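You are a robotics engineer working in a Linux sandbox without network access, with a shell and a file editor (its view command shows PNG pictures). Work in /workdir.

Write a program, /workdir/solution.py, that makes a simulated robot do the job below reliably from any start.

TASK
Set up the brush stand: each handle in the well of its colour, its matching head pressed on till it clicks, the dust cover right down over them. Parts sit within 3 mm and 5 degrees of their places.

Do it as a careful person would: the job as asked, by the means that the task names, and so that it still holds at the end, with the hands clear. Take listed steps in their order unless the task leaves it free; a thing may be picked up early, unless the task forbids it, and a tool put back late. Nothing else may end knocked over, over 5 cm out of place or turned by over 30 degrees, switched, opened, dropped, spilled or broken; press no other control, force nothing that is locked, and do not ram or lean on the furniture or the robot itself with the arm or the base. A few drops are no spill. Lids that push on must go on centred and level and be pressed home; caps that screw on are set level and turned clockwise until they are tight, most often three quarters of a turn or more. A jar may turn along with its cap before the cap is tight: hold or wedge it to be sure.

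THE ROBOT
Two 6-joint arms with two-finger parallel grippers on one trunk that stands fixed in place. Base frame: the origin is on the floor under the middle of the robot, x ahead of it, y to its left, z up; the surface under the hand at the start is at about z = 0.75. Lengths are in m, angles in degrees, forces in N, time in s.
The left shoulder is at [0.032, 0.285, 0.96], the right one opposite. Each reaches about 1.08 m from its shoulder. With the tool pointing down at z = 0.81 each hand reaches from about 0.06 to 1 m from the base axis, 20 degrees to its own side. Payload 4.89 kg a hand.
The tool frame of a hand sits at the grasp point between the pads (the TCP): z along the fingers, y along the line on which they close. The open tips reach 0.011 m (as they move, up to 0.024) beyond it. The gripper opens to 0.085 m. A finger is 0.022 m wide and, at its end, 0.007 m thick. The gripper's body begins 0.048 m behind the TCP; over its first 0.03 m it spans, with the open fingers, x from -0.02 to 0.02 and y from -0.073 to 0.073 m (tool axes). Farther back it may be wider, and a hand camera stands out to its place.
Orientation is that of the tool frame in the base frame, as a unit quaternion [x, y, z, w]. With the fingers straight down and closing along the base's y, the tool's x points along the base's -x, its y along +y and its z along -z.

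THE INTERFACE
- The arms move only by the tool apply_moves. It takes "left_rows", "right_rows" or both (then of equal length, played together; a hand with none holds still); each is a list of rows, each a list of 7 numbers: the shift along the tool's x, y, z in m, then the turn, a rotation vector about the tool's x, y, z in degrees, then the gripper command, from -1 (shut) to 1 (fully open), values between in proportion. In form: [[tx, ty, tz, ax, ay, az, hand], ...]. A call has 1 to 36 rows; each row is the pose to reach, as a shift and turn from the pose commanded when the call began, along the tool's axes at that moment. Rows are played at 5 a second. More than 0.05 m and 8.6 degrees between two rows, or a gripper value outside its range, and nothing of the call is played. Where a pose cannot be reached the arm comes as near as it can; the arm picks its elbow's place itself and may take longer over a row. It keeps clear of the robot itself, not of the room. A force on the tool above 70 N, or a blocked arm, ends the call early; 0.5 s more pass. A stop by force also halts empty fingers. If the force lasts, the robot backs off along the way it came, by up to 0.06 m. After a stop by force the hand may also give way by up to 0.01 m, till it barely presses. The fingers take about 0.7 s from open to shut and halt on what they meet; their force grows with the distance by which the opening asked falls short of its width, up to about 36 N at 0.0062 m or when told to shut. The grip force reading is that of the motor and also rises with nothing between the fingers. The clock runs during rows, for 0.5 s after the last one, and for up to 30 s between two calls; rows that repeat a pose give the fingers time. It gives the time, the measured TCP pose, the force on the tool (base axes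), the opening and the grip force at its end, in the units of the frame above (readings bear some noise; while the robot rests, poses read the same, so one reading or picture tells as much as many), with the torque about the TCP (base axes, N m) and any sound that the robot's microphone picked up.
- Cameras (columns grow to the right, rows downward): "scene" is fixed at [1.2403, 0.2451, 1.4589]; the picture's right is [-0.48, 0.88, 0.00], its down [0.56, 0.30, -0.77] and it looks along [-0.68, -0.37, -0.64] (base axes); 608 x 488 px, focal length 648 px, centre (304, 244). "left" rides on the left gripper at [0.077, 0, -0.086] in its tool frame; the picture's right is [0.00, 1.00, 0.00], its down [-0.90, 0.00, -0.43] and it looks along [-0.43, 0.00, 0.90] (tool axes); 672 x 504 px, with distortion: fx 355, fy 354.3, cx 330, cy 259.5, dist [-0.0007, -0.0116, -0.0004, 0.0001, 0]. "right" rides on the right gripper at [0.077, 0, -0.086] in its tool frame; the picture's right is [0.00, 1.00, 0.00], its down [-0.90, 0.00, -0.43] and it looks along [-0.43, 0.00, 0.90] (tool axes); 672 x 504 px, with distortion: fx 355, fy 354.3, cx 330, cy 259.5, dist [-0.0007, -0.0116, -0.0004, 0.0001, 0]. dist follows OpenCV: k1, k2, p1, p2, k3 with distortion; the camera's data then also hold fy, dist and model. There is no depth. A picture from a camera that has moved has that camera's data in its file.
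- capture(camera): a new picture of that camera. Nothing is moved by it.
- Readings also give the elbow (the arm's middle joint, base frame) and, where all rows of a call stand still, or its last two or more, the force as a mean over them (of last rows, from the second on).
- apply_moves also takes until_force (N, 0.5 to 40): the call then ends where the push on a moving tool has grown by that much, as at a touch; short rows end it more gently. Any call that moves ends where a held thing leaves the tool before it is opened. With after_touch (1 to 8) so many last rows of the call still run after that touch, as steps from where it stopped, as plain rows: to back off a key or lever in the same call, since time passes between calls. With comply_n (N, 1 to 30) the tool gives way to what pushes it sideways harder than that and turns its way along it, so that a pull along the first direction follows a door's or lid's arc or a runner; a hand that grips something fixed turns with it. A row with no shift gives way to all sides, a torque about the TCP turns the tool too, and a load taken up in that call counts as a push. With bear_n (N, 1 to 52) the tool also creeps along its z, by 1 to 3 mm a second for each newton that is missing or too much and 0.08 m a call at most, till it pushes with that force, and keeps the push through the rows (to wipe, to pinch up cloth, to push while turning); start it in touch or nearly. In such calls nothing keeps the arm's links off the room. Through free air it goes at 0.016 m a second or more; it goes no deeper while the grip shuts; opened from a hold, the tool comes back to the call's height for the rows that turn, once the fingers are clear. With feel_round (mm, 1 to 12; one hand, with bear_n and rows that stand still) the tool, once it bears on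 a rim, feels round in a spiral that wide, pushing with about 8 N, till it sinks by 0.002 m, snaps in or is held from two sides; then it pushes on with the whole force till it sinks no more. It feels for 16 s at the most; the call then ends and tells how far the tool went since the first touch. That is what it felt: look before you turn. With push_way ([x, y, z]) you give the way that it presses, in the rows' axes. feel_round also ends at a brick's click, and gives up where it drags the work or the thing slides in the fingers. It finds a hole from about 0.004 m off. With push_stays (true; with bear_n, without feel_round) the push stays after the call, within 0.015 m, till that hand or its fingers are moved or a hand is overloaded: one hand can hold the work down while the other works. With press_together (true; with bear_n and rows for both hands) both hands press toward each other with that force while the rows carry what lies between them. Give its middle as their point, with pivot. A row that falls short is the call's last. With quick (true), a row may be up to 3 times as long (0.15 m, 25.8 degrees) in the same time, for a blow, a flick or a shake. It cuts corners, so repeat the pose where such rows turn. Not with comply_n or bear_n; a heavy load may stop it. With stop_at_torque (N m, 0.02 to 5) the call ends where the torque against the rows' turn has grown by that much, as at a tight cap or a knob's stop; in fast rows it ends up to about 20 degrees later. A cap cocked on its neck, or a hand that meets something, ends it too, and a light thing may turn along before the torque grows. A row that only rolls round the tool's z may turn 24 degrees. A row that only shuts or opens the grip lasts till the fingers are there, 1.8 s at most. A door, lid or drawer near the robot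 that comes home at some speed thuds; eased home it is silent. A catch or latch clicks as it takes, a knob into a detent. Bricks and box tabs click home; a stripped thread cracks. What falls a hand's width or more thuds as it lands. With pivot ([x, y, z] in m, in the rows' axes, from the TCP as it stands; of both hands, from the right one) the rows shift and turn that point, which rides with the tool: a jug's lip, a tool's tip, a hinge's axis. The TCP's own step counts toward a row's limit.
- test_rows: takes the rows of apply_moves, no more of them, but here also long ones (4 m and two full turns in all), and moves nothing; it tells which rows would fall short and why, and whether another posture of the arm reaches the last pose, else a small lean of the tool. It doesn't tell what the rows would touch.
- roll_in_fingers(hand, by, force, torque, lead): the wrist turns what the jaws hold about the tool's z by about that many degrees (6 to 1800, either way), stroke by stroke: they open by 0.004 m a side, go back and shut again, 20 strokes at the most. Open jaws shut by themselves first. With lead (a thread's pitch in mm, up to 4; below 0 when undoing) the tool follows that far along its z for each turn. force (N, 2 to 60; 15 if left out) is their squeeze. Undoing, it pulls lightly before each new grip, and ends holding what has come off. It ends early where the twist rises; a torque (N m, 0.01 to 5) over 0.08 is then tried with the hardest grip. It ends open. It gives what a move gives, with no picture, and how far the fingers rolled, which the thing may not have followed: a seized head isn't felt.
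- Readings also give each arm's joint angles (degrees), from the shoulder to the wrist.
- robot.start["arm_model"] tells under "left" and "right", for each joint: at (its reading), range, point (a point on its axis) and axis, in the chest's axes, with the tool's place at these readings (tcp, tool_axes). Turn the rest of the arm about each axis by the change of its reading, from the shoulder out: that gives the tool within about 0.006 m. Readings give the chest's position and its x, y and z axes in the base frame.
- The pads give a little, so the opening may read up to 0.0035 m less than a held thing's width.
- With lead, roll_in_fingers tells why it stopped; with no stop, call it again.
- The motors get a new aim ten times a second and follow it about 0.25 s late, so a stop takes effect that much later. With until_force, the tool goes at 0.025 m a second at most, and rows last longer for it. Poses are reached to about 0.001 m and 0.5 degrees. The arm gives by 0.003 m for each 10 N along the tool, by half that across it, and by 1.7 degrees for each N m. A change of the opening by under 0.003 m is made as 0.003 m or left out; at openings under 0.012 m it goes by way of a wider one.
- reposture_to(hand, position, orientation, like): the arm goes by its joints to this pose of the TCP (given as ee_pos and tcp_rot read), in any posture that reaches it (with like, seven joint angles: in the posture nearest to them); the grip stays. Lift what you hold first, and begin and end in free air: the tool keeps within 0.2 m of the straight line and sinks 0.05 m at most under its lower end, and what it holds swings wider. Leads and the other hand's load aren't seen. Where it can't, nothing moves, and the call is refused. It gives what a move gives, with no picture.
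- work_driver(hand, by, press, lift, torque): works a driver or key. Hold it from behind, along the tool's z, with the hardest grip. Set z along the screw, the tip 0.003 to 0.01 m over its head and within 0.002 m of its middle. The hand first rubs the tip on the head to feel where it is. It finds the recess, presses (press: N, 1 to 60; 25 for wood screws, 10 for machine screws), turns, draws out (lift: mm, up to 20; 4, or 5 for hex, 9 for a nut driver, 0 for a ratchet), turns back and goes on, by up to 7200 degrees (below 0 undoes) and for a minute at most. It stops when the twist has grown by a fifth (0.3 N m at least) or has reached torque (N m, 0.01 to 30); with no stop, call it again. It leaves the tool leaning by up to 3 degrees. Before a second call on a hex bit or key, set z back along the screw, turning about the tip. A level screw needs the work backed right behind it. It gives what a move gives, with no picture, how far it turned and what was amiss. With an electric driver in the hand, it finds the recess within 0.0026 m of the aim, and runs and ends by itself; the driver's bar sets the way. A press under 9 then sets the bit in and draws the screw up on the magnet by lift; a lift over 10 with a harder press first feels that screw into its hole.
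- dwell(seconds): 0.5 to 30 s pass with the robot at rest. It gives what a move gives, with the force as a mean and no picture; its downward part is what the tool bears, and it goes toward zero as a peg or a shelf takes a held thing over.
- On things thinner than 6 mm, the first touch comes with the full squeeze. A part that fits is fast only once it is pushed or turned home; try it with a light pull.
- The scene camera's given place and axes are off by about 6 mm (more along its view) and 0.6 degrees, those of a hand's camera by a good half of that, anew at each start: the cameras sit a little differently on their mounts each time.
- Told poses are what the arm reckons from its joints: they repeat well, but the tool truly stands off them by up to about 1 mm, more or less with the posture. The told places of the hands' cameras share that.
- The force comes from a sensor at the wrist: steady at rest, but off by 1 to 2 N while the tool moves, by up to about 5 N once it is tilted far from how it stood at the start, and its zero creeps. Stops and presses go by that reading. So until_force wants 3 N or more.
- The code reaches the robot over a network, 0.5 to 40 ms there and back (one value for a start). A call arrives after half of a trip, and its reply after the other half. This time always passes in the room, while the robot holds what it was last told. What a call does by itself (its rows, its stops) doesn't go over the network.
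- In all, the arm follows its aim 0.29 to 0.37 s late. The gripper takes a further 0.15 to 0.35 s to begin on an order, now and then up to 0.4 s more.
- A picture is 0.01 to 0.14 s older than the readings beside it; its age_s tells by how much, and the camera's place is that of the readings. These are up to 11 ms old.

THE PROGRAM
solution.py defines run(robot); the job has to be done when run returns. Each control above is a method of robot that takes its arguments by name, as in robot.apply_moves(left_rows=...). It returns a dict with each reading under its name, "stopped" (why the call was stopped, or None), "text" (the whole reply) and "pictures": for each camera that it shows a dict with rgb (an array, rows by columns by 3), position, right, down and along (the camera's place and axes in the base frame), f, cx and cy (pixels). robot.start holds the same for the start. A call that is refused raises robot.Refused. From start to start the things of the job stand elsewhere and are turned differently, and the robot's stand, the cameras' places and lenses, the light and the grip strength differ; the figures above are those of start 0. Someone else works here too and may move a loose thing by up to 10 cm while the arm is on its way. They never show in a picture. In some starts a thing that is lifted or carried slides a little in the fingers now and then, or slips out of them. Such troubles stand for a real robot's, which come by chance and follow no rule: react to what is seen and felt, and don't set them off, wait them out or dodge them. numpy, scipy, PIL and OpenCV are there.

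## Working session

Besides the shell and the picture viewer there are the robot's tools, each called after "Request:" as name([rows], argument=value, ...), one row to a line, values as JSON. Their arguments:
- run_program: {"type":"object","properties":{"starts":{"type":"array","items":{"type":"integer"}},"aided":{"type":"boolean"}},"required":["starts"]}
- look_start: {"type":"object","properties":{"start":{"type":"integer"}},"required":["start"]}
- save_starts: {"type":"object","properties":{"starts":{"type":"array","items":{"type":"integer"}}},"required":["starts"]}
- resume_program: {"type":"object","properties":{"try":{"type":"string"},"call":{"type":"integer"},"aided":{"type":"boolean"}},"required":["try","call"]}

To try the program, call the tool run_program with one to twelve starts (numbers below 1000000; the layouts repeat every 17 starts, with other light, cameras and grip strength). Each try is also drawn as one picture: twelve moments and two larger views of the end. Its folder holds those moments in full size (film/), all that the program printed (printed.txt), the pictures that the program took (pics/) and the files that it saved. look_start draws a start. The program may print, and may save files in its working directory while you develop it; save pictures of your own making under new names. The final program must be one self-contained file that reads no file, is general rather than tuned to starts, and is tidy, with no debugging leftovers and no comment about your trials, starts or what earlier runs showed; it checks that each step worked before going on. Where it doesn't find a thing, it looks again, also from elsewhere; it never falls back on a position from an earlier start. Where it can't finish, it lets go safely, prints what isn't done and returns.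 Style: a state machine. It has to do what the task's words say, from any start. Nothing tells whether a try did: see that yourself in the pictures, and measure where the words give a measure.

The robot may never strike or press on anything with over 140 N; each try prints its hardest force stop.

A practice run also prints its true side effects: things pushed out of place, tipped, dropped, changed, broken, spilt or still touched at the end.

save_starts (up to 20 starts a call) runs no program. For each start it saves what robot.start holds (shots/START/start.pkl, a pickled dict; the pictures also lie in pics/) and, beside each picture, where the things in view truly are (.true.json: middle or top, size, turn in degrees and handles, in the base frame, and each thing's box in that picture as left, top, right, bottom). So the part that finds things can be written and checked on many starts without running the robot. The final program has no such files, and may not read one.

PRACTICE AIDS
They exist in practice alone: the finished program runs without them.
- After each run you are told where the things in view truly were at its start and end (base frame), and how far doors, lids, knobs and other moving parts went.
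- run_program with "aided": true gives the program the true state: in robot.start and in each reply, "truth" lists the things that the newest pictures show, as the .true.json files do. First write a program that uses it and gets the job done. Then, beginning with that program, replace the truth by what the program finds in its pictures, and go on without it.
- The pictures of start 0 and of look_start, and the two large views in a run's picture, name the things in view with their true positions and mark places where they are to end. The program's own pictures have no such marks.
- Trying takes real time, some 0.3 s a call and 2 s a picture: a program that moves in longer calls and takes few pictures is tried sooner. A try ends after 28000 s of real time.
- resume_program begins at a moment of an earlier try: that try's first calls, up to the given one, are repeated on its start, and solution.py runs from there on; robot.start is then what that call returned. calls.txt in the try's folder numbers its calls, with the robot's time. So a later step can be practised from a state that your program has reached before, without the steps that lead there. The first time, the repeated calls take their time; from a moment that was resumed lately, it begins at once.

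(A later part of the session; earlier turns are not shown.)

```bash
cd /workdir/dev; cat p80_job.py
```

```text
# ---------------------------------------------------------------- the job

STAGES = {"handle": list(HANDLES.values()), "head": list(HEADS.values()), "cover": [KNOB]}
PARTS = [shape for stage in STAGES.values() for shape in stage]
STANDING_HEIGHT = {"handle": 0.10, "head": 0.07, "cover": 0.19}
SURVEY_SPOTS = [(-0.07, 0.27), (-0.09, -0.25), (-0.1, -0.42), (-0.12, 0.0), (-0.07, 0.45), (0.0, -0.2), (0.0, 0.15),
                (0.07, -0.06), (0.07, 0.06)]
LEEWAY = 0.04
MOST_STEPS, MOST_SETBACKS, MOST_SETBACKS_WITH_A_PART = 260, 28, 10

# How a part goes in: from how high over its seat, with what play, and how far down it is when it has found the way;
# the doubt in the aim (ahead, aside, at the ends of a turned cover); the force, the step and the number of tries.
Fit = namedtuple("Fit", "entry play sunk doubt force step tries")
FITS = {"handle": Fit(WELL_DEPTH, 0.0013, 0.005, (0.0013, 0.0008, 0.0), 12.0, 0.002, 18),
        "head": Fit(0.0095, 0.0013, 0.0013, (0.0012, 0.0008, 0.0), 6.0, 0.001, 14),
        "cover": Fit(WELL_DEPTH, 0.0011, 0.006, (0.0009, 0.0007, 0.0005), 4.0, 0.002, 16)}


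class Search:
    """Where the way into a seat may be: offsets from the aim, whose odds each miss lowers."""

    def __init__(self, fit):
        self.play = fit.play
        self.spots = np.random.default_rng(0).standard_t(3, (2500, 3)) * fit.doubt
        self.odds = np.ones(len(self.spots))
        self.offset = np.zeros(3)

    def fits(self, offsets):
        ahead, aside, turned = np.moveaxis(np.abs(offsets[..., None, :] - self.spots), -1, 0)
        return 1 - ramp(np.hypot(ahead + turned, aside), 0.6 * self.play, 1.3 * self.play)

    def miss(self, offset):
        self.odds *= 1 - 0.95 * self.fits(offset)
        self.offset = self.spots[np.argmax(self.fits(self.spots[:500]) @ self.odds)]


class Job:
    """The state machine. Each state is a method that does one step, checks it and returns the next state."""

    def __init__(self, robot):
        self.robot = robot
        self.room = Room()
        self.arms = [Arm(robot, hand, self.room) for hand in MIRROR]
        self.part = None
        self.views = []
        self.failed_grasps = []
        self.hints = []
        self.inspected_for = "handle"
        self.stand_refound = False
        self.setbacks = Counter()

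    def run(self):
        state = self.overview
        for _ in range(MOST_STEPS):
            try:
                state = state()
            except (Trouble, self.robot.Refused) as trouble:
                print(f"Setback: {trouble}")
                self.setbacks[self.part] += 1
                state = self.recover
            if state is None:
                return
            if self.setbacks[self.part] > MOST_SETBACKS_WITH_A_PART or self.setbacks.total() > MOST_SETBACKS:
                break
        self.give_up()

    def use(self, arm):
        """Give one arm the room to work in."""
        for other in self.arms:
            if other is not arm:
                other.park()
        self.arm = arm

    def use_arm_near(self, point):
        right, left = self.arms
        self.use(left if point[1] > (0.25 if self.arm is right else -0.05) else right)

    def viewing_yaw(self, point):
        """From which side to look at a point: after each setback, from another."""
        return self.arm.natural_yaw(point) / 2 + (0, 15, -15, 35, -35)[self.setbacks[self.part] % 5]

    def stage(self):
        """The kind of part whose turn it is."""
        return next((shape.kind for shape in PARTS if shape not in self.room.seated), "done")

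    def missing(self):
        return [shape for shape in PARTS if self.room.place_of(shape) is None]

    def notice(self, views, shape):
        """Look for a part in the pictures and note its place; tells whether it was seen."""
        room = self.room
        if shape == KNOB:
            cover = find_cover(views, room.table_z + BOARD_FLOOR + COVER_HEIGHT + KNOB_HEIGHT, room.cover)
            room.cover = cover or room.cover
            return bool(cover)
        rod = search_rod(views, shape, room)
        if rod is None and shape.kind == "head" == self.stage():
            rod = find_on_spigot(views, room.seat(shape))
        if rod is None:
            return False
        exact = measure_rod(views, rod, room.table_z)
        room.rods[shape] = rod = exact or rod
        if shape.kind == "handle" and rod.upright and abs(rod.base[2] - room.table_z - BOARD_FLOOR) < 0.003:
            room.cups[shape] = rod.base
        return bool(exact)

    def notice_board(self, views):
        room = self.room
        room.board = (room.board and fit_board(views, room.board)) or find_board(views, room.table_z) or room.board

    def look_at_cover(self, top, distance):
        """Look for the cover where its knob's top is thought to be; tells whether it was seen."""
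        yaw = self.viewing_yaw(top)
        self.views = self.arm.look(top - 0.011 * UP, [(yaw + 30, 15, distance), (yaw - 30, 28, distance)], KNOB)
        return self.notice(self.views, KNOB)

    def check_hold(self, view):
        """See how the load sits in the fingers; tells whether its place in them had to be corrected."""
        load = self.arm.load
        if self.part.kind == "head" and swing_in_fingers(view, load.rod.carried(view.position, view.rotation)) > 28:
            raise Trouble(f"the {self.part} has swung round in the fingers")
        return self.part == KNOB and follow_held_cover(view, load)

    def lift(self, least):
        """Raise the load by the least height, and right out of the stand if it is in it."""
        arm, room, shape = self.arm, self.room, self.part
        rod = arm.load.rod.carried(arm.aim, arm.aim_rotation)
        way = rod.axis if rod.upright else UP
        if room.near_stand(rod):
            least = max(least, room.seat(shape).base[2] + HOVER[shape.kind] - rod.base[2])
        arm.move(arm.aim + least * way / way[2], step=0.008)

    def lose(self, shape, place):
        """Forget where a part was, and look for it near the place first."""
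        self.hints.insert(0, np.array([*place[:2], self.room.table_z + 0.02]))
        self.room.rods.pop(shape, None)
        self.room.seated.pop(shape, None)
        if shape == KNOB:
            self.room.cover = None

    def doubt_neighbours(self, rod):
        """Forget those of a part's neighbours that the pictures do not show."""
        for neighbour in self.room.neighbours(rod):
            if agreement(self.views, neighbour) < 0.3 or not self.room.could_hold(neighbour):
                self.lose(neighbour.shape, neighbour.base)

    # ------------------------------------------------------------ states: looking

    def overview(self):
        """From high up, find the stand and the cover, which is the tallest thing to keep clear of."""
        room = self.room
        room.unseen_height = STANDING_HEIGHT["cover"]
        for x, arm in itertools.product((0.83, 0.93, 0.72), self.arms):
            self.use(arm)
            views, stand = [], None
            for y in (-0.08, 0.1, -0.25, 0.28):
                views += arm.look(np.array([x, y, TABLE_Z + 0.1]) * MIRROR[arm.hand], [(0, 15, 0.35)])
                if views and not stand and (stand := spot_stand(views[-1], TABLE_Z + STAND_HEIGHT)):
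                    room.set_stand(stand)
                    for view in views:
                        view.maps.clear()
                if stand and any(self.notice([view], KNOB) for view in reversed(views)):
                    room.unseen_height = STANDING_HEIGHT["handle"]
                    return self.calibrate
        raise Trouble("the stand and the cover are not in sight")

    def calibrate(self):
        """Learn how each hand's camera is mounted, from the stand's rings; then measure the cover anew."""
        room = self.room
        for arm in self.arms:
            if arm.calibrated:
                continue
            self.use(arm)
            yaw = self.viewing_yaw(room.stand.centre)
            wishes = [(yaw + 55, 15, 0.19), (yaw, -15, 0.19), (yaw - 50, 15, 0.19), (yaw - 10, 50, 0.19),
                      (yaw + 20, 35, 0.19)]
            seen = [(view, stand) for view in arm.look(room.stand.centre + 0.05 * UP, wishes)
                    if (stand := spot_stand(view, room.stand.centre[2]))]
            sightings = [(view, ring_centres(view, stand)) for view, stand in seen]
            known = any(other.calibrated for other in self.arms)
            stand = None
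            if sum(len(centres) >= 3 for _, centres in sightings) >= 3:
                stand = calibrate(arm.camera, sightings, room.stand, 0.0016 if known else 0.2)
            if not stand or any(sighted.colours != stand.colours for _, sighted in seen):
                raise Trouble(f"the {arm.hand} camera's pictures of the stand do not agree")
            room.set_stand(stand)
            arm.calibrated = True
        self.use_arm_near(room.cover.centre)
        if not self.look_at_cover(room.cover.centre, 0.25):
            self.lose(KNOB, room.cover.centre)
        return self.survey

    def survey(self):
        """Look over the table, spot by spot, until every part is found."""
        room = self.room
        for spot in self.hints[:2] + [room.stand.centre + [x, y, -0.02] for x, y in SURVEY_SPOTS]:
            if not self.missing():
                break
            room.unseen_height = max(STANDING_HEIGHT[shape.kind] for shape in self.missing())
            self.use_arm_near(spot)
            if not room.cover and self.look_at_cover(spot + COVER_HEIGHT * UP, 0.3):
                room.unseen_height = STANDING_HEIGHT["handle"]
            rods = [shape for shape in self.missing() if shape != KNOB]
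            if rods:
                yaw = self.viewing_yaw(spot)
                views = self.arm.look(spot, [(yaw + 30, 35, 0.28), (yaw, 5, 0.28), (yaw - 30, 35, 0.28)])
                for shape in rods:
                    self.notice(views, shape)
                if not room.board:
                    self.notice_board(views)
        if self.missing():
            self.setbacks[self.part] += 1
            raise Trouble("not in sight: " + ", ".join(map(str, self.missing())))
        room.unseen_height, self.hints = 0.0, []
        return self.choose

    def choose(self):
        """Pick the next part and the arm for it. Each stage begins with an inspection of what is done."""
        room = self.room
        for shape in STAGES.get(self.stage(), []):
            if shape not in room.seated and room.is_home(shape):
                room.set_seated(shape)
        if room.cover_in_the_way():
            waiting = [KNOB]
        elif self.inspected_for != self.stage():
            return self.inspect
        elif self.stage() == "done":
            return self.finish
        else:
            waiting = [shape for shape in STAGES[self.stage()] if shape not in room.seated]
        if self.stage() == "handle":
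            waiting.sort(key=lambda shape: np.linalg.norm(room.place_of(shape).base - room.stand.centre))
        best = (np.inf, waiting[self.setbacks.total() % len(waiting)], None)
        for (order, shape), arm in itertools.product(enumerate(waiting), self.arms):
            cost = 0.6 * order + 0.6 * self.setbacks[shape] + 0.4 * (arm is not self.arm)
            if cost < best[0] and (grasp := plan_grasp(arm.hand, room, room.place_of(shape), self.failed_grasps)):
                best = min(best, (cost + grasp.cost, shape, arm), key=lambda option: option[0])
        _, self.part, arm = best
        if arm is None and not room.leeway:
            room.leeway = LEEWAY
            return self.choose
        rod = room.place_of(self.part)
        self.use(arm or min(self.arms, key=lambda arm: plan_rolling(arm.hand, room, rod)[0]))
        return self.locate

    def locate(self):
        """Look closely at the part and at what lies around it."""
        room, arm, shape = self.room, self.arm, self.part
        rod = room.place_of(shape)
        if shape == KNOB:
            seen = self.look_at_cover(room.cover.centre, 0.23)
        else:
            target = rod.at(shape.body_end * (0.75 if shape.kind == "handle" else 0.5))
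            yaw = self.viewing_yaw(target)
            wishes = ([(yaw + 35, 40, 0.19), (yaw - 35, 40, 0.19)] if rod.upright else
                      [(yaw + 50, 20, 0.17), (yaw, -10, 0.17), (yaw - 50, 20, 0.17)])
            self.views = arm.look(target, wishes, shape)
            seen = self.notice(self.views, shape)
        if not seen:
            self.lose(shape, rod.base)
            raise Trouble(f"the {shape} is not where it was seen")
        for neighbour in room.neighbours(rod):
            self.notice(self.views, neighbour.shape)
        if not rod.upright:
            self.notice_board(self.views)
        if np.linalg.norm(room.place_of(shape).base - rod.base) > 0.03 or room.is_home(shape):
            return self.choose
        return self.take

    def inspect(self):
        """Check that the stand, and every part that was put in place, stands there."""
        room, arm = self.room, self.arm
        if KNOB in room.seated:
            del room.seated[KNOB]
            if not self.look_at_cover(room.cover.centre, 0.23):
                self.lose(KNOB, room.stand.centre)
                raise Trouble("the cover is not on the stand")
            room.set_stand(fit_stand(self.views, room.stand) or room.stand)
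            if not room.is_home(KNOB):
                raise Trouble("the cover is not right down")
            room.set_seated(KNOB)
        else:
            yaw = self.viewing_yaw(room.stand.centre)
            wishes = [(yaw + 30, 40, 0.21), (yaw, 28, 0.23), (yaw - 30, 40, 0.21)]
            views = arm.look(room.stand.centre + 0.035 * UP, wishes)
            stand = fit_stand(views, room.stand)
            if not stand:
                return self.refind_stand
            room.set_stand(stand)
            topmost = [shape for shape in room.seated if shape.kind == "head" or HEADS[shape.colour] not in room.seated]
            for shape in topmost:
                seat = room.seat(shape)
                rod = measure_rod(views, seat, room.table_z)
                error = rod.at(shape.body_end) - seat.at(shape.body_end) if rod else None
                if rod is None or np.linalg.norm(error) > 0.003:
                    self.lose(shape, seat.base)
                    raise Trouble(f"the {shape} is not in its place")
                if shape.kind == "handle":
                    room.seated[shape] = room.seated[shape] + 0.5 * error * [1, 1, 0]
        self.inspected_for = self.stage()
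        return self.choose

    def refind_stand(self):
        """The stand has been moved: find it again."""
        room, arm = self.room, self.arm
        yaw = self.viewing_yaw(room.stand.centre)
        for wishes in ([(yaw, -10, 0.3), (yaw + 30, 5, 0.3)], [(yaw - 30, 15, 0.35), (yaw, 28, 0.35)]):
            views = arm.look(room.stand.centre, wishes)
            for view in views:
                stand = find_stand(view, room.stand.centre[2], 4)
                if stand and stand.colours == room.stand.colours and (stand := fit_stand(views, stand)):
                    room.set_stand(stand)
                    self.stand_refound = True
                    return self.carry if arm.load else self.choose
        raise Trouble("the stand is not in sight")

    # ------------------------------------------------------------ states: handling

    def take(self):
        """Close the fingers on the part and lift it."""
        room, arm, shape = self.room, self.arm, self.part
        rod = room.place_of(shape)
        grasp = plan_grasp(arm.hand, room, rod, self.failed_grasps)
        if grasp is None:
            return self.roll_out
        self.failed_grasps.append(grasp)
        back = -APPROACH * grasp.rotation[:, 2]
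        arm.travel(grasp.position + back, grasp.rotation, grasp.opening)
        view = arm.view()
        if has_left(view, rod, room.things(shape)):
            raise Trouble(f"the {shape} has been moved")
        self.notice(self.views + [view], shape)
        s = (grasp.position - rod.base) @ rod.axis - 0.01
        shift, rod = room.place_of(shape).at(s) - rod.at(s), room.place_of(shape)
        if np.linalg.norm(shift) > 0.004:
            raise Trouble(f"the {shape} is not where it seemed to be")
        if arm.touch(grasp.position + shift, 5.0, 0.005):
            if np.linalg.norm(arm.position - grasp.position - shift) > 0.003:
                raise Trouble(f"the fingers met something on their way to the {shape}")
            arm.move(arm.aim + 0.0007 * UP)
        arm.set_opening(0.0)
        if not -0.0045 < arm.width - grasp.width < 0.0035:
            raise Trouble(f"the fingers closed to {arm.width * 1000:.1f} mm, which is not the {shape}")
        arm.load = load_of(rod, room, arm.position, arm.rotation, arm.width)
        room.pick_up(shape)
        self.failed_grasps.pop()
        self.lift(LIFT[shape.kind])
        self.stand_refound = False
        return self.carry if grasp.final else self.lay_down

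    def roll_out(self):
        """Roll a part that the fingers do not fit around away from what it lies against."""
        arm, rod = self.arm, self.room.place_of(self.part)
        cost, position, rotation, stroke = plan_rolling(arm.hand, self.room, rod)
        if rod.upright or not np.isfinite(cost):
            self.doubt_neighbours(rod)
            raise Trouble(f"the {arm.hand} hand has no way to take the {self.part}")
        self.setbacks[self.part] += 1
        arm.travel(position + 0.02 * UP, rotation, 0.0)
        if not arm.touch(position - 0.007 * UP, 4.0, 0.001):
            raise Trouble(f"the fingertips did not meet the {self.part}")
        arm.move(arm.aim - 0.0015 * UP)
        arm.move(arm.aim + stroke, step=0.002)
        arm.move(arm.aim + 0.004 * UP, step=0.001)
        arm.move(arm.aim + 0.03 * UP)
        rod.base = rod.base + ROLL * unit(stroke * [1, 1, 0])
        return self.locate

    def carry(self):
        """Bring the part over its seat, and see that the stand is still there."""
        room, arm, shape = self.room, self.arm, self.part
        cost, seat, side = plan_placing(arm.hand, room, arm.load)
        if not np.isfinite(cost):
            return self.lay_down
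        arm.travel(*carrying_poses(arm.load, seat.base + HOVER[shape.kind] * UP, UP, side))
        view = arm.view()
        self.check_hold(view)
        stand = fit_stand([view], room.stand)
        if not stand:
            return self.put_in if self.stand_refound or shape == KNOB else self.refind_stand
        moved = np.linalg.norm(stand.wells() - room.stand.wells(), axis=1).max()
        if shape.kind == "handle" or moved > 0.002:
            room.set_stand(stand)
        return self.carry if moved > 0.004 else self.put_in

    def put_in(self):
        """Lower the part, feeling for the way in, and press it home."""
        room, arm, shape = self.room, self.arm, self.part
        load, fit, seat = arm.load, FITS[shape.kind], room.seat(shape)
        yaw = azimuth(arm.aim_rotation @ load.side)
        yaw += wrap(room.stand.yaw - yaw, 180) * (shape == KNOB)
        ways, half_length = heading(yaw + np.array([-90.0, 0.0])), COVER_SIZE[0] / 2
        search = Search(fit)
        for _ in range(fit.tries):
            side = heading(yaw + np.degrees(search.offset[2] / half_length))
            position, rotation = carrying_poses(load, seat.base + search.offset[:2] @ ways, UP, side)
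            arm.move(np.array([*position[:2], arm.aim[2]]), rotation)
            arm.snaps = 0
            if not arm.touch(position - 0.009 * UP, fit.force, fit.step):
                raise Trouble(f"the {shape} finds no seat")
            over_rim = (arm.position - position)[2] - fit.entry
            if over_rim < -fit.sunk and self.press_home(position):
                room.set_seated(shape)
                return self.let_go
            if over_rim > 0.014:
                raise Trouble(f"the {shape} meets something over its seat")
            if over_rim > 0.0018:
                load.slide_down(over_rim)
                search = Search(fit)
            else:
                turned = np.radians(wrap(azimuth(arm.rotation @ load.side) - yaw)) * half_length * (shape == KNOB)
                search.miss(np.array([*ways @ (arm.position + arm.rotation @ load.foot() - seat.base), turned]))
            arm.move(np.array([*arm.aim[:2], position[2] + fit.entry + max(over_rim, 0) + 0.006]))
            if self.check_hold(arm.view()):
                search = Search(fit)
        raise Trouble(f"the {shape} does not go in")

    def press_home(self, aim):
        """Push a part that has found its way in; tells whether it is home."""
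        arm = self.arm
        if self.part.kind == "head":
            for force in (22.0, 32.0):
                if not arm.snaps:
                    arm.touch(aim - 0.02 * UP, force, 0.001)
            return arm.snaps > 0
        if (arm.position - aim)[2] > 0.003:
            arm.touch(aim - 0.009 * UP, 14.0, 0.002)
        return self.part.kind == "handle" or (arm.position - aim)[2] < 0.015

    def lay_down(self):
        """Put the part down where it is easy to take again."""
        arm = self.arm
        self.setbacks[self.part] += 1
        cost, place, side = plan_laying(arm.hand, self.room, arm.load)
        if not np.isfinite(cost):
            raise Trouble(f"no free spot for the {self.part}")
        position, rotation = carrying_poses(arm.load, place.base, place.axis, side)
        arm.travel(position + 0.04 * UP, rotation)
        if arm.touch(position - 0.006 * UP, 4.0, 0.002):
            arm.move(arm.aim + 0.0005 * UP)
        return self.let_go

    def let_go(self):
        """Open the fingers and draw them back."""
        arm = self.arm
        self.room.put_down(arm.load, arm.position, arm.rotation)
        width, arm.load, self.room.leeway = arm.load.width, None, 0.0
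        arm.set_opening(width + 2 * FINGER_GAP + 0.001)
        arm.move(arm.aim - APPROACH * arm.aim_rotation[:, 2], step=0.01)
        return self.choose

    # ------------------------------------------------------------ states: trouble and the end

    def recover(self):
        """Get the hand into a known state, then go on with whatever is next."""
        arm = self.arm
        if arm.load:
            self.inspected_for = None
            if arm.holds():
                self.lift(0.02)
                return self.lay_down
            self.lose(self.part, arm.position)
            arm.load = None
        if arm.opening == 0:
            arm.set_opening(arm.width + 2 * FINGER_GAP)
        if clearance(self.room.solids(), *arm.balls(arm.aim, arm.aim_rotation)) < 0.015:
            arm.move(arm.aim - 0.03 * arm.aim_rotation[:, 2], step=0.01)
        if not all(other.calibrated for other in self.arms):
            return self.overview
        return self.survey

    def give_up(self):
        """Put down what is held, clear the hands and say what is left."""
        try:
            if self.arm.load and self.arm.holds():
                self.lay_down()
                self.let_go()
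            for arm in self.arms:
                arm.park()
        except (Trouble, self.robot.Refused) as trouble:
            print(f"Could not clear the hands: {trouble}")
        left = [str(shape) for shape in PARTS if shape not in self.room.seated]
        print("Not in place: " + ", ".join(left) if left else "All is in place, but not checked.")

    def finish(self):
        for arm in self.arms:
            arm.park()
        print("The brush stand is set up.")


def run(robot):
    Job(robot).run()
```

```bash
cd /workdir/dev; cat p30_vision.py p40_rods.py
```

```text
# ---------------------------------------------------------------- pictures

class Camera:
    """A hand camera: its mount in the tool frame and its white balance."""

    def __init__(self, picture, position, rotation):
        axes = np.stack([picture["right"], picture["down"], picture["along"]], axis=1)
        self.told_place = rotation.T @ (picture["position"] - position)
        self.told_axes = rotation.T @ axes
        self.correction = np.zeros(6)
        self.gain = np.ones(3, np.float32)

    def mount(self):
        tilt = Rot.from_rotvec(self.correction[3:]).as_matrix()
        return self.told_place + self.correction[:3], tilt @ self.told_axes


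class View:
    """A picture together with the tool pose that it was taken from."""

    def __init__(self, picture, camera, position, rotation, opening):
        self.camera, self.position, self.rotation, self.opening = camera, position, rotation, opening
        self.rgb = picture["rgb"]
        self.focal = np.array([picture["f"], picture.get("fy", picture["f"])], float)
        self.centre = np.array([picture["cx"], picture["cy"]], float)
        self.dist = np.array(picture.get("dist", np.zeros(5)), float)
        self.maps = {}
        self.place_camera()

    def place_camera(self):
        place, axes = self.camera.mount()
        self.eye, self.axes = self.position + self.rotation @ place, self.rotation @ axes

    def project(self, points):
        local = (np.asarray(points, float) - self.eye) @ self.axes
        depth = np.maximum(local[..., 2], 1e-3)
        x, y = np.clip(local[..., 0] / depth, -1.5, 1.5), np.clip(local[..., 1] / depth, -1.5, 1.5)
        k1, k2, p1, p2, k3 = self.dist
        r2 = x * x + y * y
        radial = 1 + r2 * (k1 + r2 * (k2 + r2 * k3))
        bent = np.stack([x * radial + 2 * p1 * x * y + p2 * (r2 + 2 * x * x),
                         y * radial + p1 * (r2 + 2 * y * y) + 2 * p2 * x * y], axis=-1)
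        return bent * self.focal + self.centre

    def rays(self, pixels):
        bent = (np.asarray(pixels, float).reshape(-1, 1, 2) - self.centre) / self.focal
        flat = cv2.undistortPoints(bent, np.eye(3), self.dist).reshape(-1, 2)
        return unit(np.column_stack([flat, np.ones(len(flat))]) @ self.axes.T)

    def at_height(self, pixels, z):
        rays = self.rays(pixels)
        return self.eye + rays * ((z - self.eye[2]) / np.minimum(rays[:, 2], -1e-3))[:, None]

    def cached(self, name, make):
        if name not in self.maps:
            self.maps[name] = np.asarray(make(), np.float32)
        return self.maps[name]

    def balanced(self):
        return self.cached("rgb", lambda: cv2.GaussianBlur(self.rgb * self.camera.gain / 255, (0, 0), 0.7))

    def hsv(self):
        return cv2.split(self.cached("hsv", lambda: cv2.cvtColor(self.balanced(), cv2.COLOR_RGB2HSV)))

    def strength(self, colour):
        """Each pixel's chroma in the colour's direction; being linear, it has its edges in their true places."""
        weights = np.cos(np.radians(TINTS[colour].edge_hue - np.array([0, 120, 240], np.float32)))
        return self.cached(("strength", colour), lambda: self.balanced() @ weights)

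    def mask(self, colour):
        """From 0 to 1: whether each pixel is of the colour."""
        def make():
            tint, (hue, sat, val) = TINTS[colour], self.hsv()
            return (np.exp(-(wrap(hue - tint.hue) / tint.width) ** 4)
                    * ramp(sat, tint.saturation, 1.4 * tint.saturation) * ramp(sat * val, 0.035, 0.07))
        return self.cached(("mask", colour), make)

    def free(self):
        """1 where the camera's own fingers do not hide the room."""
        def make():
            free = np.zeros(self.rgb.shape[:2], np.uint8)
            free[4:-4, 4:-4] = 1
            for corners in finger_corners(self.opening):
                outline = cv2.convexHull(self.project(self.position + corners @ self.rotation.T).astype(np.int32))
                cv2.fillConvexPoly(free, outline, 0)
            return free
        return self.cached("free", make)

    def blobs(self, colour, least_area):
        count, _, stats, centres = cv2.connectedComponentsWithStats((self.mask(colour) > 0.5).astype(np.uint8))
        return [(centres[k], stats[k, cv2.CC_STAT_AREA]) for k in range(1, count)
                if stats[k, cv2.CC_STAT_AREA] >= least_area]


def ramp(x, low, high):
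    return np.clip((x - low) / (high - low), 0, 1)


def sample(image, pixels):
    """The image's values at pixels (any shape), 0 outside."""
    flat = np.asarray(pixels, np.float32).reshape(-1, 2)
    padded = np.concatenate([flat, np.zeros((-len(flat) % 512, 2), np.float32)]).reshape(-1, 512, 2)
    values = cv2.remap(image, padded, None, cv2.INTER_LINEAR, borderMode=cv2.BORDER_CONSTANT)
    return values.reshape(-1, *image.shape[2:])[:len(flat)].reshape(np.shape(pixels)[:-1] + image.shape[2:])


def outline_normals(view, points, tangents, outward):
    """Pixels of points on an outline and its normals there, turned to the side of the outward ways."""
    pixels = view.project(points)
    along = view.project(points + 1e-4 * tangents) - pixels
    normals = unit(np.stack([along[:, 1], -along[:, 0]], axis=1))
    return pixels, normals * np.sign(dot(normals, view.project(points + 1e-4 * outward) - pixels))


def find_edges(image, pixels, normals, reach):
    """Along each outward normal: the pixel where the image falls most steeply, and that fall."""
    steps = np.arange(-reach - 1.5, reach + 1.51, 0.5)
    profile = sample(image, pixels[:, None] + normals[:, None] * steps[:, None])
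    fall = profile[:, :-4] - profile[:, 4:]
    best = np.argmax(fall[:, 1:-1], axis=1) + 1
    rows = np.arange(len(best))
    a, b, c = fall[rows, best - 1], fall[rows, best], fall[rows, best + 1]
    shift = np.clip(0.5 * (a - c) / np.minimum(a - 2 * b + c, -1e-6), -0.5, 0.5)
    edges = pixels + normals * (steps[best + 2] + 0.5 * shift)[:, None]
    return edges, np.where((b >= a) & (b >= c), b, 0.0)


class Plan:
    """A level plane around a point as a grid, to search pictures for flat patterns of known size."""
    STEP = 0.002

    def __init__(self, middle, half_width):
        ticks = np.arange(-half_width, half_width, self.STEP)
        x, y = np.meshgrid(ticks, ticks)
        self.points = np.stack([x, y, np.zeros_like(x)], axis=-1) + middle

    def of(self, view, image):
        return sample(image, view.project(self.points))

    def best(self, image, offsets, weights, yaws):
        """Where and how turned the weighted sum of the image at the offsets (along, across) is greatest."""
        pad = int(np.abs(offsets).max() * 1.5 / self.STEP) + 2
        padded, size = np.pad(image, pad), len(image)
        found = (-np.inf, None, None)
        for yaw in yaws:
            shifts = np.round(offsets @ np.stack([heading(yaw), heading(yaw + 90)]) / self.STEP).astype(int) + pad
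            total = sum(w * padded[y:y + size, x:x + size] for (x, y, _), w in zip(shifts, weights))
            row, column = np.unravel_index(np.argmax(total), total.shape)
            if total[row, column] > found[0]:
                found = (float(total[row, column]), self.points[row, column].copy(), float(yaw))
        return found


# ---------------------------------------------------------------- finding handles and heads

def facing(eye, bases, axes, s):
    """For rods seen from the eye: the way across them toward the eye, the way to their side, and how side-on."""
    sight = unit(eye - bases - s * axes)
    side = np.cross(axes, sight)
    side_on = np.linalg.norm(side, axis=-1)
    side = unit(side)
    return np.cross(side, axes), side, side_on


def behind_tuft(eye, points, shape, bases, axes):
    """Whether a head's own bristles stand between the eye and the points."""
    if not shape.tuft_radius:
        return np.zeros(points.shape[:-1], bool)
    way, to_tuft = unit(eye - points), bases + axes * (shape.length - shape.tuft_radius) - points
    return (dot(way, to_tuft)[..., 0] > 0) & (np.linalg.norm(np.cross(way, to_tuft), axis=-1) < shape.tuft_radius)


def likeness(views, shape, bases, axes):
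    """For each supposed place of a rod, how well the pictures show it there: up to 1."""
    bases, axes, r, end = bases[:, None], axes[:, None], shape.radius, shape.body_end
    first = 0.002 if shape.kind == "head" else 0.038
    body = [(s, angle, r) for s in np.linspace(first, end - 0.002, 4) for angle in (-45, 0, 45)]
    gold = [(s, angle, min(r, shape.gold_radius)) for s in (end + 0.003, end + 0.008) for angle in (-25, 25)]
    beside = [(s, angle, r + 0.003) for s in np.linspace(first, end, 4) for angle in (-90, 90)]
    beyond = [(shape.gold_end + 0.005, angle, r) for angle in (-30, 0, 30)]
    if shape.kind == "head":
        beyond += [(-0.006, angle, r) for angle in (-60, 60, 0)]
    s, angle, radius = np.array(body + gold + beside + beyond).T[..., None]
    body, gold, beside, beyond = np.split(np.arange(len(s)), np.cumsum([len(body), len(gold), len(beside)]))
    scores, weights = [], []
    for view in views:
        toward, side, side_on = facing(view.eye, bases, axes, end / 2)
        points = bases + s * axes + radius * (np.cos(np.radians(angle)) * toward + np.sin(np.radians(angle)) * side)
        pixels = view.project(points)
        seen = (sample(view.free(), pixels) > 0.99) & ~behind_tuft(view.eye, points, shape, bases, axes)

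        def share(colour, group):
            values = sample(view.mask(colour), pixels[:, group]) * seen[:, group]
            return values.sum(axis=1) / np.maximum(seen[:, group].sum(axis=1), 1)

        capped = 0.25 * share("yellow", gold) + 0.15 * (share("gold", gold) - share("gold", body))
        scores.append(share(shape.colour, body) * (0.6 + capped)
                      - 0.6 * share(shape.colour, beside) - 0.4 * share(shape.colour, beyond))
        weights.append(seen[:, body].mean(axis=1) * ramp(side_on[:, 0], 0.25, 0.7))
    weights = np.array(weights) * (0.4 + np.clip(scores, 0, 1))
    return (np.array(scores) * weights).sum(axis=0) / np.maximum(weights.sum(axis=0), 1.2)


def resting_guesses(view, pixel, shape, room):
    """Ways in which a rod may stand or lie, given the pixel of the middle of its coloured body."""
    bases, axes, table_z, high = [], [], room.table_z, STAND_HEIGHT + shape.radius
    heights = [shape.radius + 0.001, 0.016, 0.027] + [high] * room.over_stand(view.at_height(pixel, table_z + high)[0])
    if shape.kind == "head":
        standing = [(0.0, 0.008), (0.008, 0.008)]
        lying = itertools.product(heights, (0, 15), range(0, 360, 20))
    else:
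        standing = itertools.product((0.008, 0.012), (0.045, 0.052, 0.06))
        lying = itertools.product(heights, (-15, 0, 15), range(0, 360, 10))
    for floor, middle in standing:
        bases.append(view.at_height(pixel, table_z + floor + middle)[0] - middle * UP)
        axes.append(UP)
    for height, rise, yaw in lying:
        axes.append(heading(yaw) * np.cos(np.radians(rise)) + UP * np.sin(np.radians(rise)))
        bases.append(view.at_height(pixel, table_z + height)[0] - axes[-1] * shape.body_end / 2)
    return np.array(bases), np.array(axes)


def polish(views, rod, spread=0.003):
    """The most alike place of a rod near the given one, and its likeness."""
    random, shape, half = np.random.default_rng(0), rod.shape, rod.shape.body_end / 2
    middle, axis = rod.at(half), rod.axis
    for sigma in spread * 0.7 ** np.arange(6):
        middles = middle + random.normal(0, sigma, (120, 3))
        axes = unit(axis + random.normal(0, sigma / (half + 0.015), (120, 3)))
        middles[0], axes[0] = middle, axis
        best = np.argsort(likeness(views, shape, middles - half * axes, axes))[-8:]
        middle, axis = middles[best].mean(axis=0), unit(axes[best].mean(axis=0))
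    rod = Rod(shape, middle - half * axis, axis)
    return rod, float(likeness(views, shape, rod.base[None], axis[None])[0])


def second_best(scores):
    """What two pictures agree on, where there are two."""
    return sorted(scores)[-2:][0]


def agreement(views, rod):
    return second_best([likeness([view, view], rod.shape, rod.base[None], rod.axis[None])[0] for view in views])


def search_rod(views, shape, room):
    """The best match for a rod, where it was last seen or else anywhere in the pictures, or None."""
    last, table_z = room.rods.get(shape), room.table_z
    if last:
        rod, score = polish(views, last, 0.002)
        if score > 0.65 and agreement(views, rod) > 0.55 and room.could_hold(rod):
            return rod
    seeds = [(1.0, last)] if last else []
    for view in views:
        for pixel, area in view.blobs(shape.colour, 15):
            distance = np.linalg.norm(view.at_height(pixel, table_z + 0.01)[0] - view.eye)
            full = 2 * shape.radius * (shape.body_end + shape.radius) * (view.focal[0] / distance) ** 2
            if distance < 0.45 and 0.1 < area / full < 3.5:
                bases, axes = resting_guesses(view, pixel, shape, room)
                scores = likeness(views, shape, bases, axes)
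                for kind in (axes[:, 2] == 1, axes[:, 2] < 1):
                    best = np.argmax(np.where(kind, scores, -1))
                    seeds.append((scores[best], Rod(shape, bases[best], axes[best])))
    seeds.sort(key=lambda seed: -seed[0])
    found = [polish(views, rod) for score, rod in seeds[:8] if score > 0.15]
    found = [(rod, score) for rod, score in found
             if score > 0.55 and agreement(views, rod) > 0.42 and room.could_hold(rod)]
    return max(found, key=lambda pair: pair[1], default=[None])[0]


def find_on_spigot(views, seat):
    """A head that sits on its own handle, loosely or pressed home, or None."""
    rod, score = polish(views, Rod(seat.shape, seat.at(0.005), UP))
    error = rod.base - seat.base
    return rod if score > 0.55 and -0.003 < error[2] < 0.012 and np.hypot(*error[:2]) < 0.005 else None


def outline_plan(shape, first):
    """What makes up a rod's outline from s = first on.

    Sides are (s from, s to, radius from, radius to, colour); ends are (s, radius, way, is a free end, colour)."""
    r, end, own = shape.radius, shape.body_end, shape.colour
    sides = [(first + 0.002, end - 0.0015, r, r, own)]
    if shape.kind == "head":
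        radii = np.interp([0.2, 0.8], [0, 1], [r, shape.gold_radius])
        sides.append((end + 0.002, shape.gold_end - 0.002, *radii, "yellow"))
        ends = [(0.0, r, -1, True, own), (shape.gold_end if own == "yellow" else end, r, 1, False, own)]
    else:
        sides.append((end + 0.003, shape.gold_end - 0.0015, shape.gold_radius, shape.gold_radius, "yellow"))
        ends = [(0.0006, r - 0.001, -1, True, own), (shape.gold_end - 0.0005, 0.0033, 1, True, "yellow")]
        ends += [(end, shape.gold_radius, 1, False, own)] * (own != "yellow")
    return sides, [item for item in ends if item[0] >= first]


def first_seen(rod):
    """From where on a rod shows: the foot of a standing handle is hidden in its cup or well."""
    return 0.036 * (rod.shape.kind == "handle" and rod.upright)


def rod_outline(view, rod, first):
    """Points on a rod's outline in a picture, with their tangents, outward ways and colours."""
    toward, side, side_on = facing(view.eye, rod.base, rod.axis, (first + rod.shape.body_end) / 2)
    distance = max(np.linalg.norm(np.cross(view.eye - rod.base, rod.axis)), 0.02)
    sides, ends = outline_plan(rod.shape, first)
    pieces = []
    for (s0, s1, r0, r1, colour), sign in itertools.product(sides, (-1, 1)):
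        out = unit(sign * side + r0 / distance * toward)
        for part in np.linspace(0, 1, int(np.clip((s1 - s0) / 0.0013, 3, 16))):
            pieces.append((rod.at(s0 + part * (s1 - s0)) + (r0 + part * (r1 - r0)) * out, rod.axis, out, colour))
    for s, radius, way, free, colour in ends:
        face_shows = free and (view.eye - rod.at(s)) @ rod.axis * way > 0
        for angle in np.radians(np.linspace(-55, 55, 9)):
            out = np.cos(angle) * toward * (-1 if face_shows else 1) + np.sin(angle) * side
            pieces.append((rod.at(s) + radius * out, np.cross(rod.axis, out), way * rod.axis, colour))
    points, tangents, outward, colours = map(np.array, zip(*pieces))
    seen = ~behind_tuft(view.eye, points, rod.shape, rod.base, rod.axis) & (side_on > 0.3)
    return points[seen], tangents[seen], outward[seen], colours[seen]


def rod_edges(view, rod, first, reach):
    """The points of a rod's outline that the picture shows clearly, with their edge pixels and normals."""
    points, tangents, outward, colours = rod_outline(view, rod, first)
    if len(points) < 6:
        return None
    pixels, normals = outline_normals(view, points, tangents, outward)
    edges, good = pixels.copy(), sample(view.free(), pixels) > 0.99
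    for colour in set(colours):
        part = colours == colour
        edges[part], fall = find_edges(view.strength(colour), pixels[part], normals[part], reach)
        good[part] &= (fall > 0.02) & (sample(view.mask(colour), edges[part] - 2.5 * normals[part]) > 0.5)
    return points[good], edges[good], normals[good]


def fit_rod(views, rod, first=0.0, slack=(0.01, 0.01, 0.01, 1.0, 1.0)):
    """Move a rod until its outline (from s = first on) lies on the pictures' edges.

    slack is the doubt in the given place (across, across, along) and lean. Gives the rod and the doubt that is
    left in its place, or None where the edges are not there."""
    half, origin, frame = (first + rod.shape.body_end) / 2, rod, frame_along(rod.axis)

    def posed(x):
        axis = unit(origin.axis + frame[:, :2] @ x[3:5])
        return Rod(origin.shape, origin.at(half) + frame @ x[:3] - half * axis, axis)

    def misfit(x):
        moved = posed(x)
        swing = Rot.from_rotvec(np.cross(rod.axis, moved.axis)).as_matrix()
        errors = [dot(view.project(moved.base + (points - rod.base) @ swing.T) - edges, normals)[:, 0] + x[5]
                  for view, (points, edges, normals) in found]
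        return np.concatenate(errors + [1.5 * x[:5] / slack, 3 * x[5:]])

    def soft(squares):
        """Cauchy's loss for the edges, plain squares for the priors."""
        loss = np.stack([np.log1p(squares), 1 / (1 + squares), -1 / (1 + squares) ** 2])
        loss[:, -6:] = squares[-6:], np.ones(6), np.zeros(6)
        return loss

    x = np.zeros(6)
    for reach in (7, 4, 2.5):
        found = [(view, edges) for view in views if (edges := rod_edges(view, rod, first, reach))]
        if sum(len(edges[0]) for _, edges in found) < 15:
            return None
        fit = least_squares(misfit, x, loss=soft, f_scale=reach / 3.5, x_scale=[1e-3] * 3 + [0.03] * 2 + [1])
        x, rod = fit.x, posed(fit.x)
    if np.mean(np.abs(fit.fun) < 1.0) < 0.6:
        return None
    return rod, float(np.sqrt(np.linalg.eigvalsh(np.linalg.pinv(fit.jac.T @ fit.jac)[:3, :3])[-1]))


def height_over_support(rod, s):
    """How high the axis of a lying rod is, at s, over its lowest point."""
    shape, level = rod.shape, np.hypot(*rod.axis[:2])
    far = (shape.length - shape.tuft_radius, shape.tuft_radius) if shape.tuft_radius else (shape.body_end, shape.radius)
    return rod.at(s)[2] - min(rod.base[2] - shape.radius * level, rod.at(far[0])[2] - far[1])


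def right_way_round(views, rod):
    """A yellow rod looks much the same from either end, but its gold piece is the redder one."""
    s, lead = np.linspace(0.002, 0.007, 4)[:, None], 0.0
    for view in views:
        toward, side, _ = facing(view.eye, rod.base, rod.axis, 0.0)
        across = 0.004 * toward + np.outer([-0.002, 0.0, 0.002], side)
        pixels = view.project(rod.at(np.array([s, rod.shape.gold_end - s])) + across)
        weights = sample(view.mask("yellow") * view.free(), pixels).prod(axis=0)
        lead += np.sum(weights * np.subtract(*sample(view.hsv()[0], pixels)))
    return rod if lead >= 0 else Rod(rod.shape, rod.at(rod.shape.gold_end), -rod.axis)


def measure_rod(views, rod, table_z):
    """The exact place of a resting rod that is roughly known, or None. What nearly stands, stands plumb."""
    if rod.shape.colour == "yellow" and not rod.upright:
        rod = right_way_round(views, rod)
    first = first_seen(rod)
    fit = fit_rod(views, rod, first)
    if fit is None:
        return None
    rod, middle = fit[0], (first + rod.shape.body_end) / 2
    if angle_between(rod.axis, UP) < (6 if rod.shape.kind == "head" else 1.5):
        plumb = Rod(rod.shape, rod.at(middle) - middle * UP, UP)
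        return (fit_rod(views, plumb, first, (0.01, 0.01, 0.01, 1e-4, 1e-4)) or fit)[0]
    if not rod.upright:
        gaps = rod.base[2] - height_over_support(rod, 0.0) - table_z - np.array([0.0, BOARD_FLOOR])
        gap = gaps[np.argmin(np.abs(gaps))]
        rod.base = rod.base - (gap < 0.002) * gap * UP
    return rod
```

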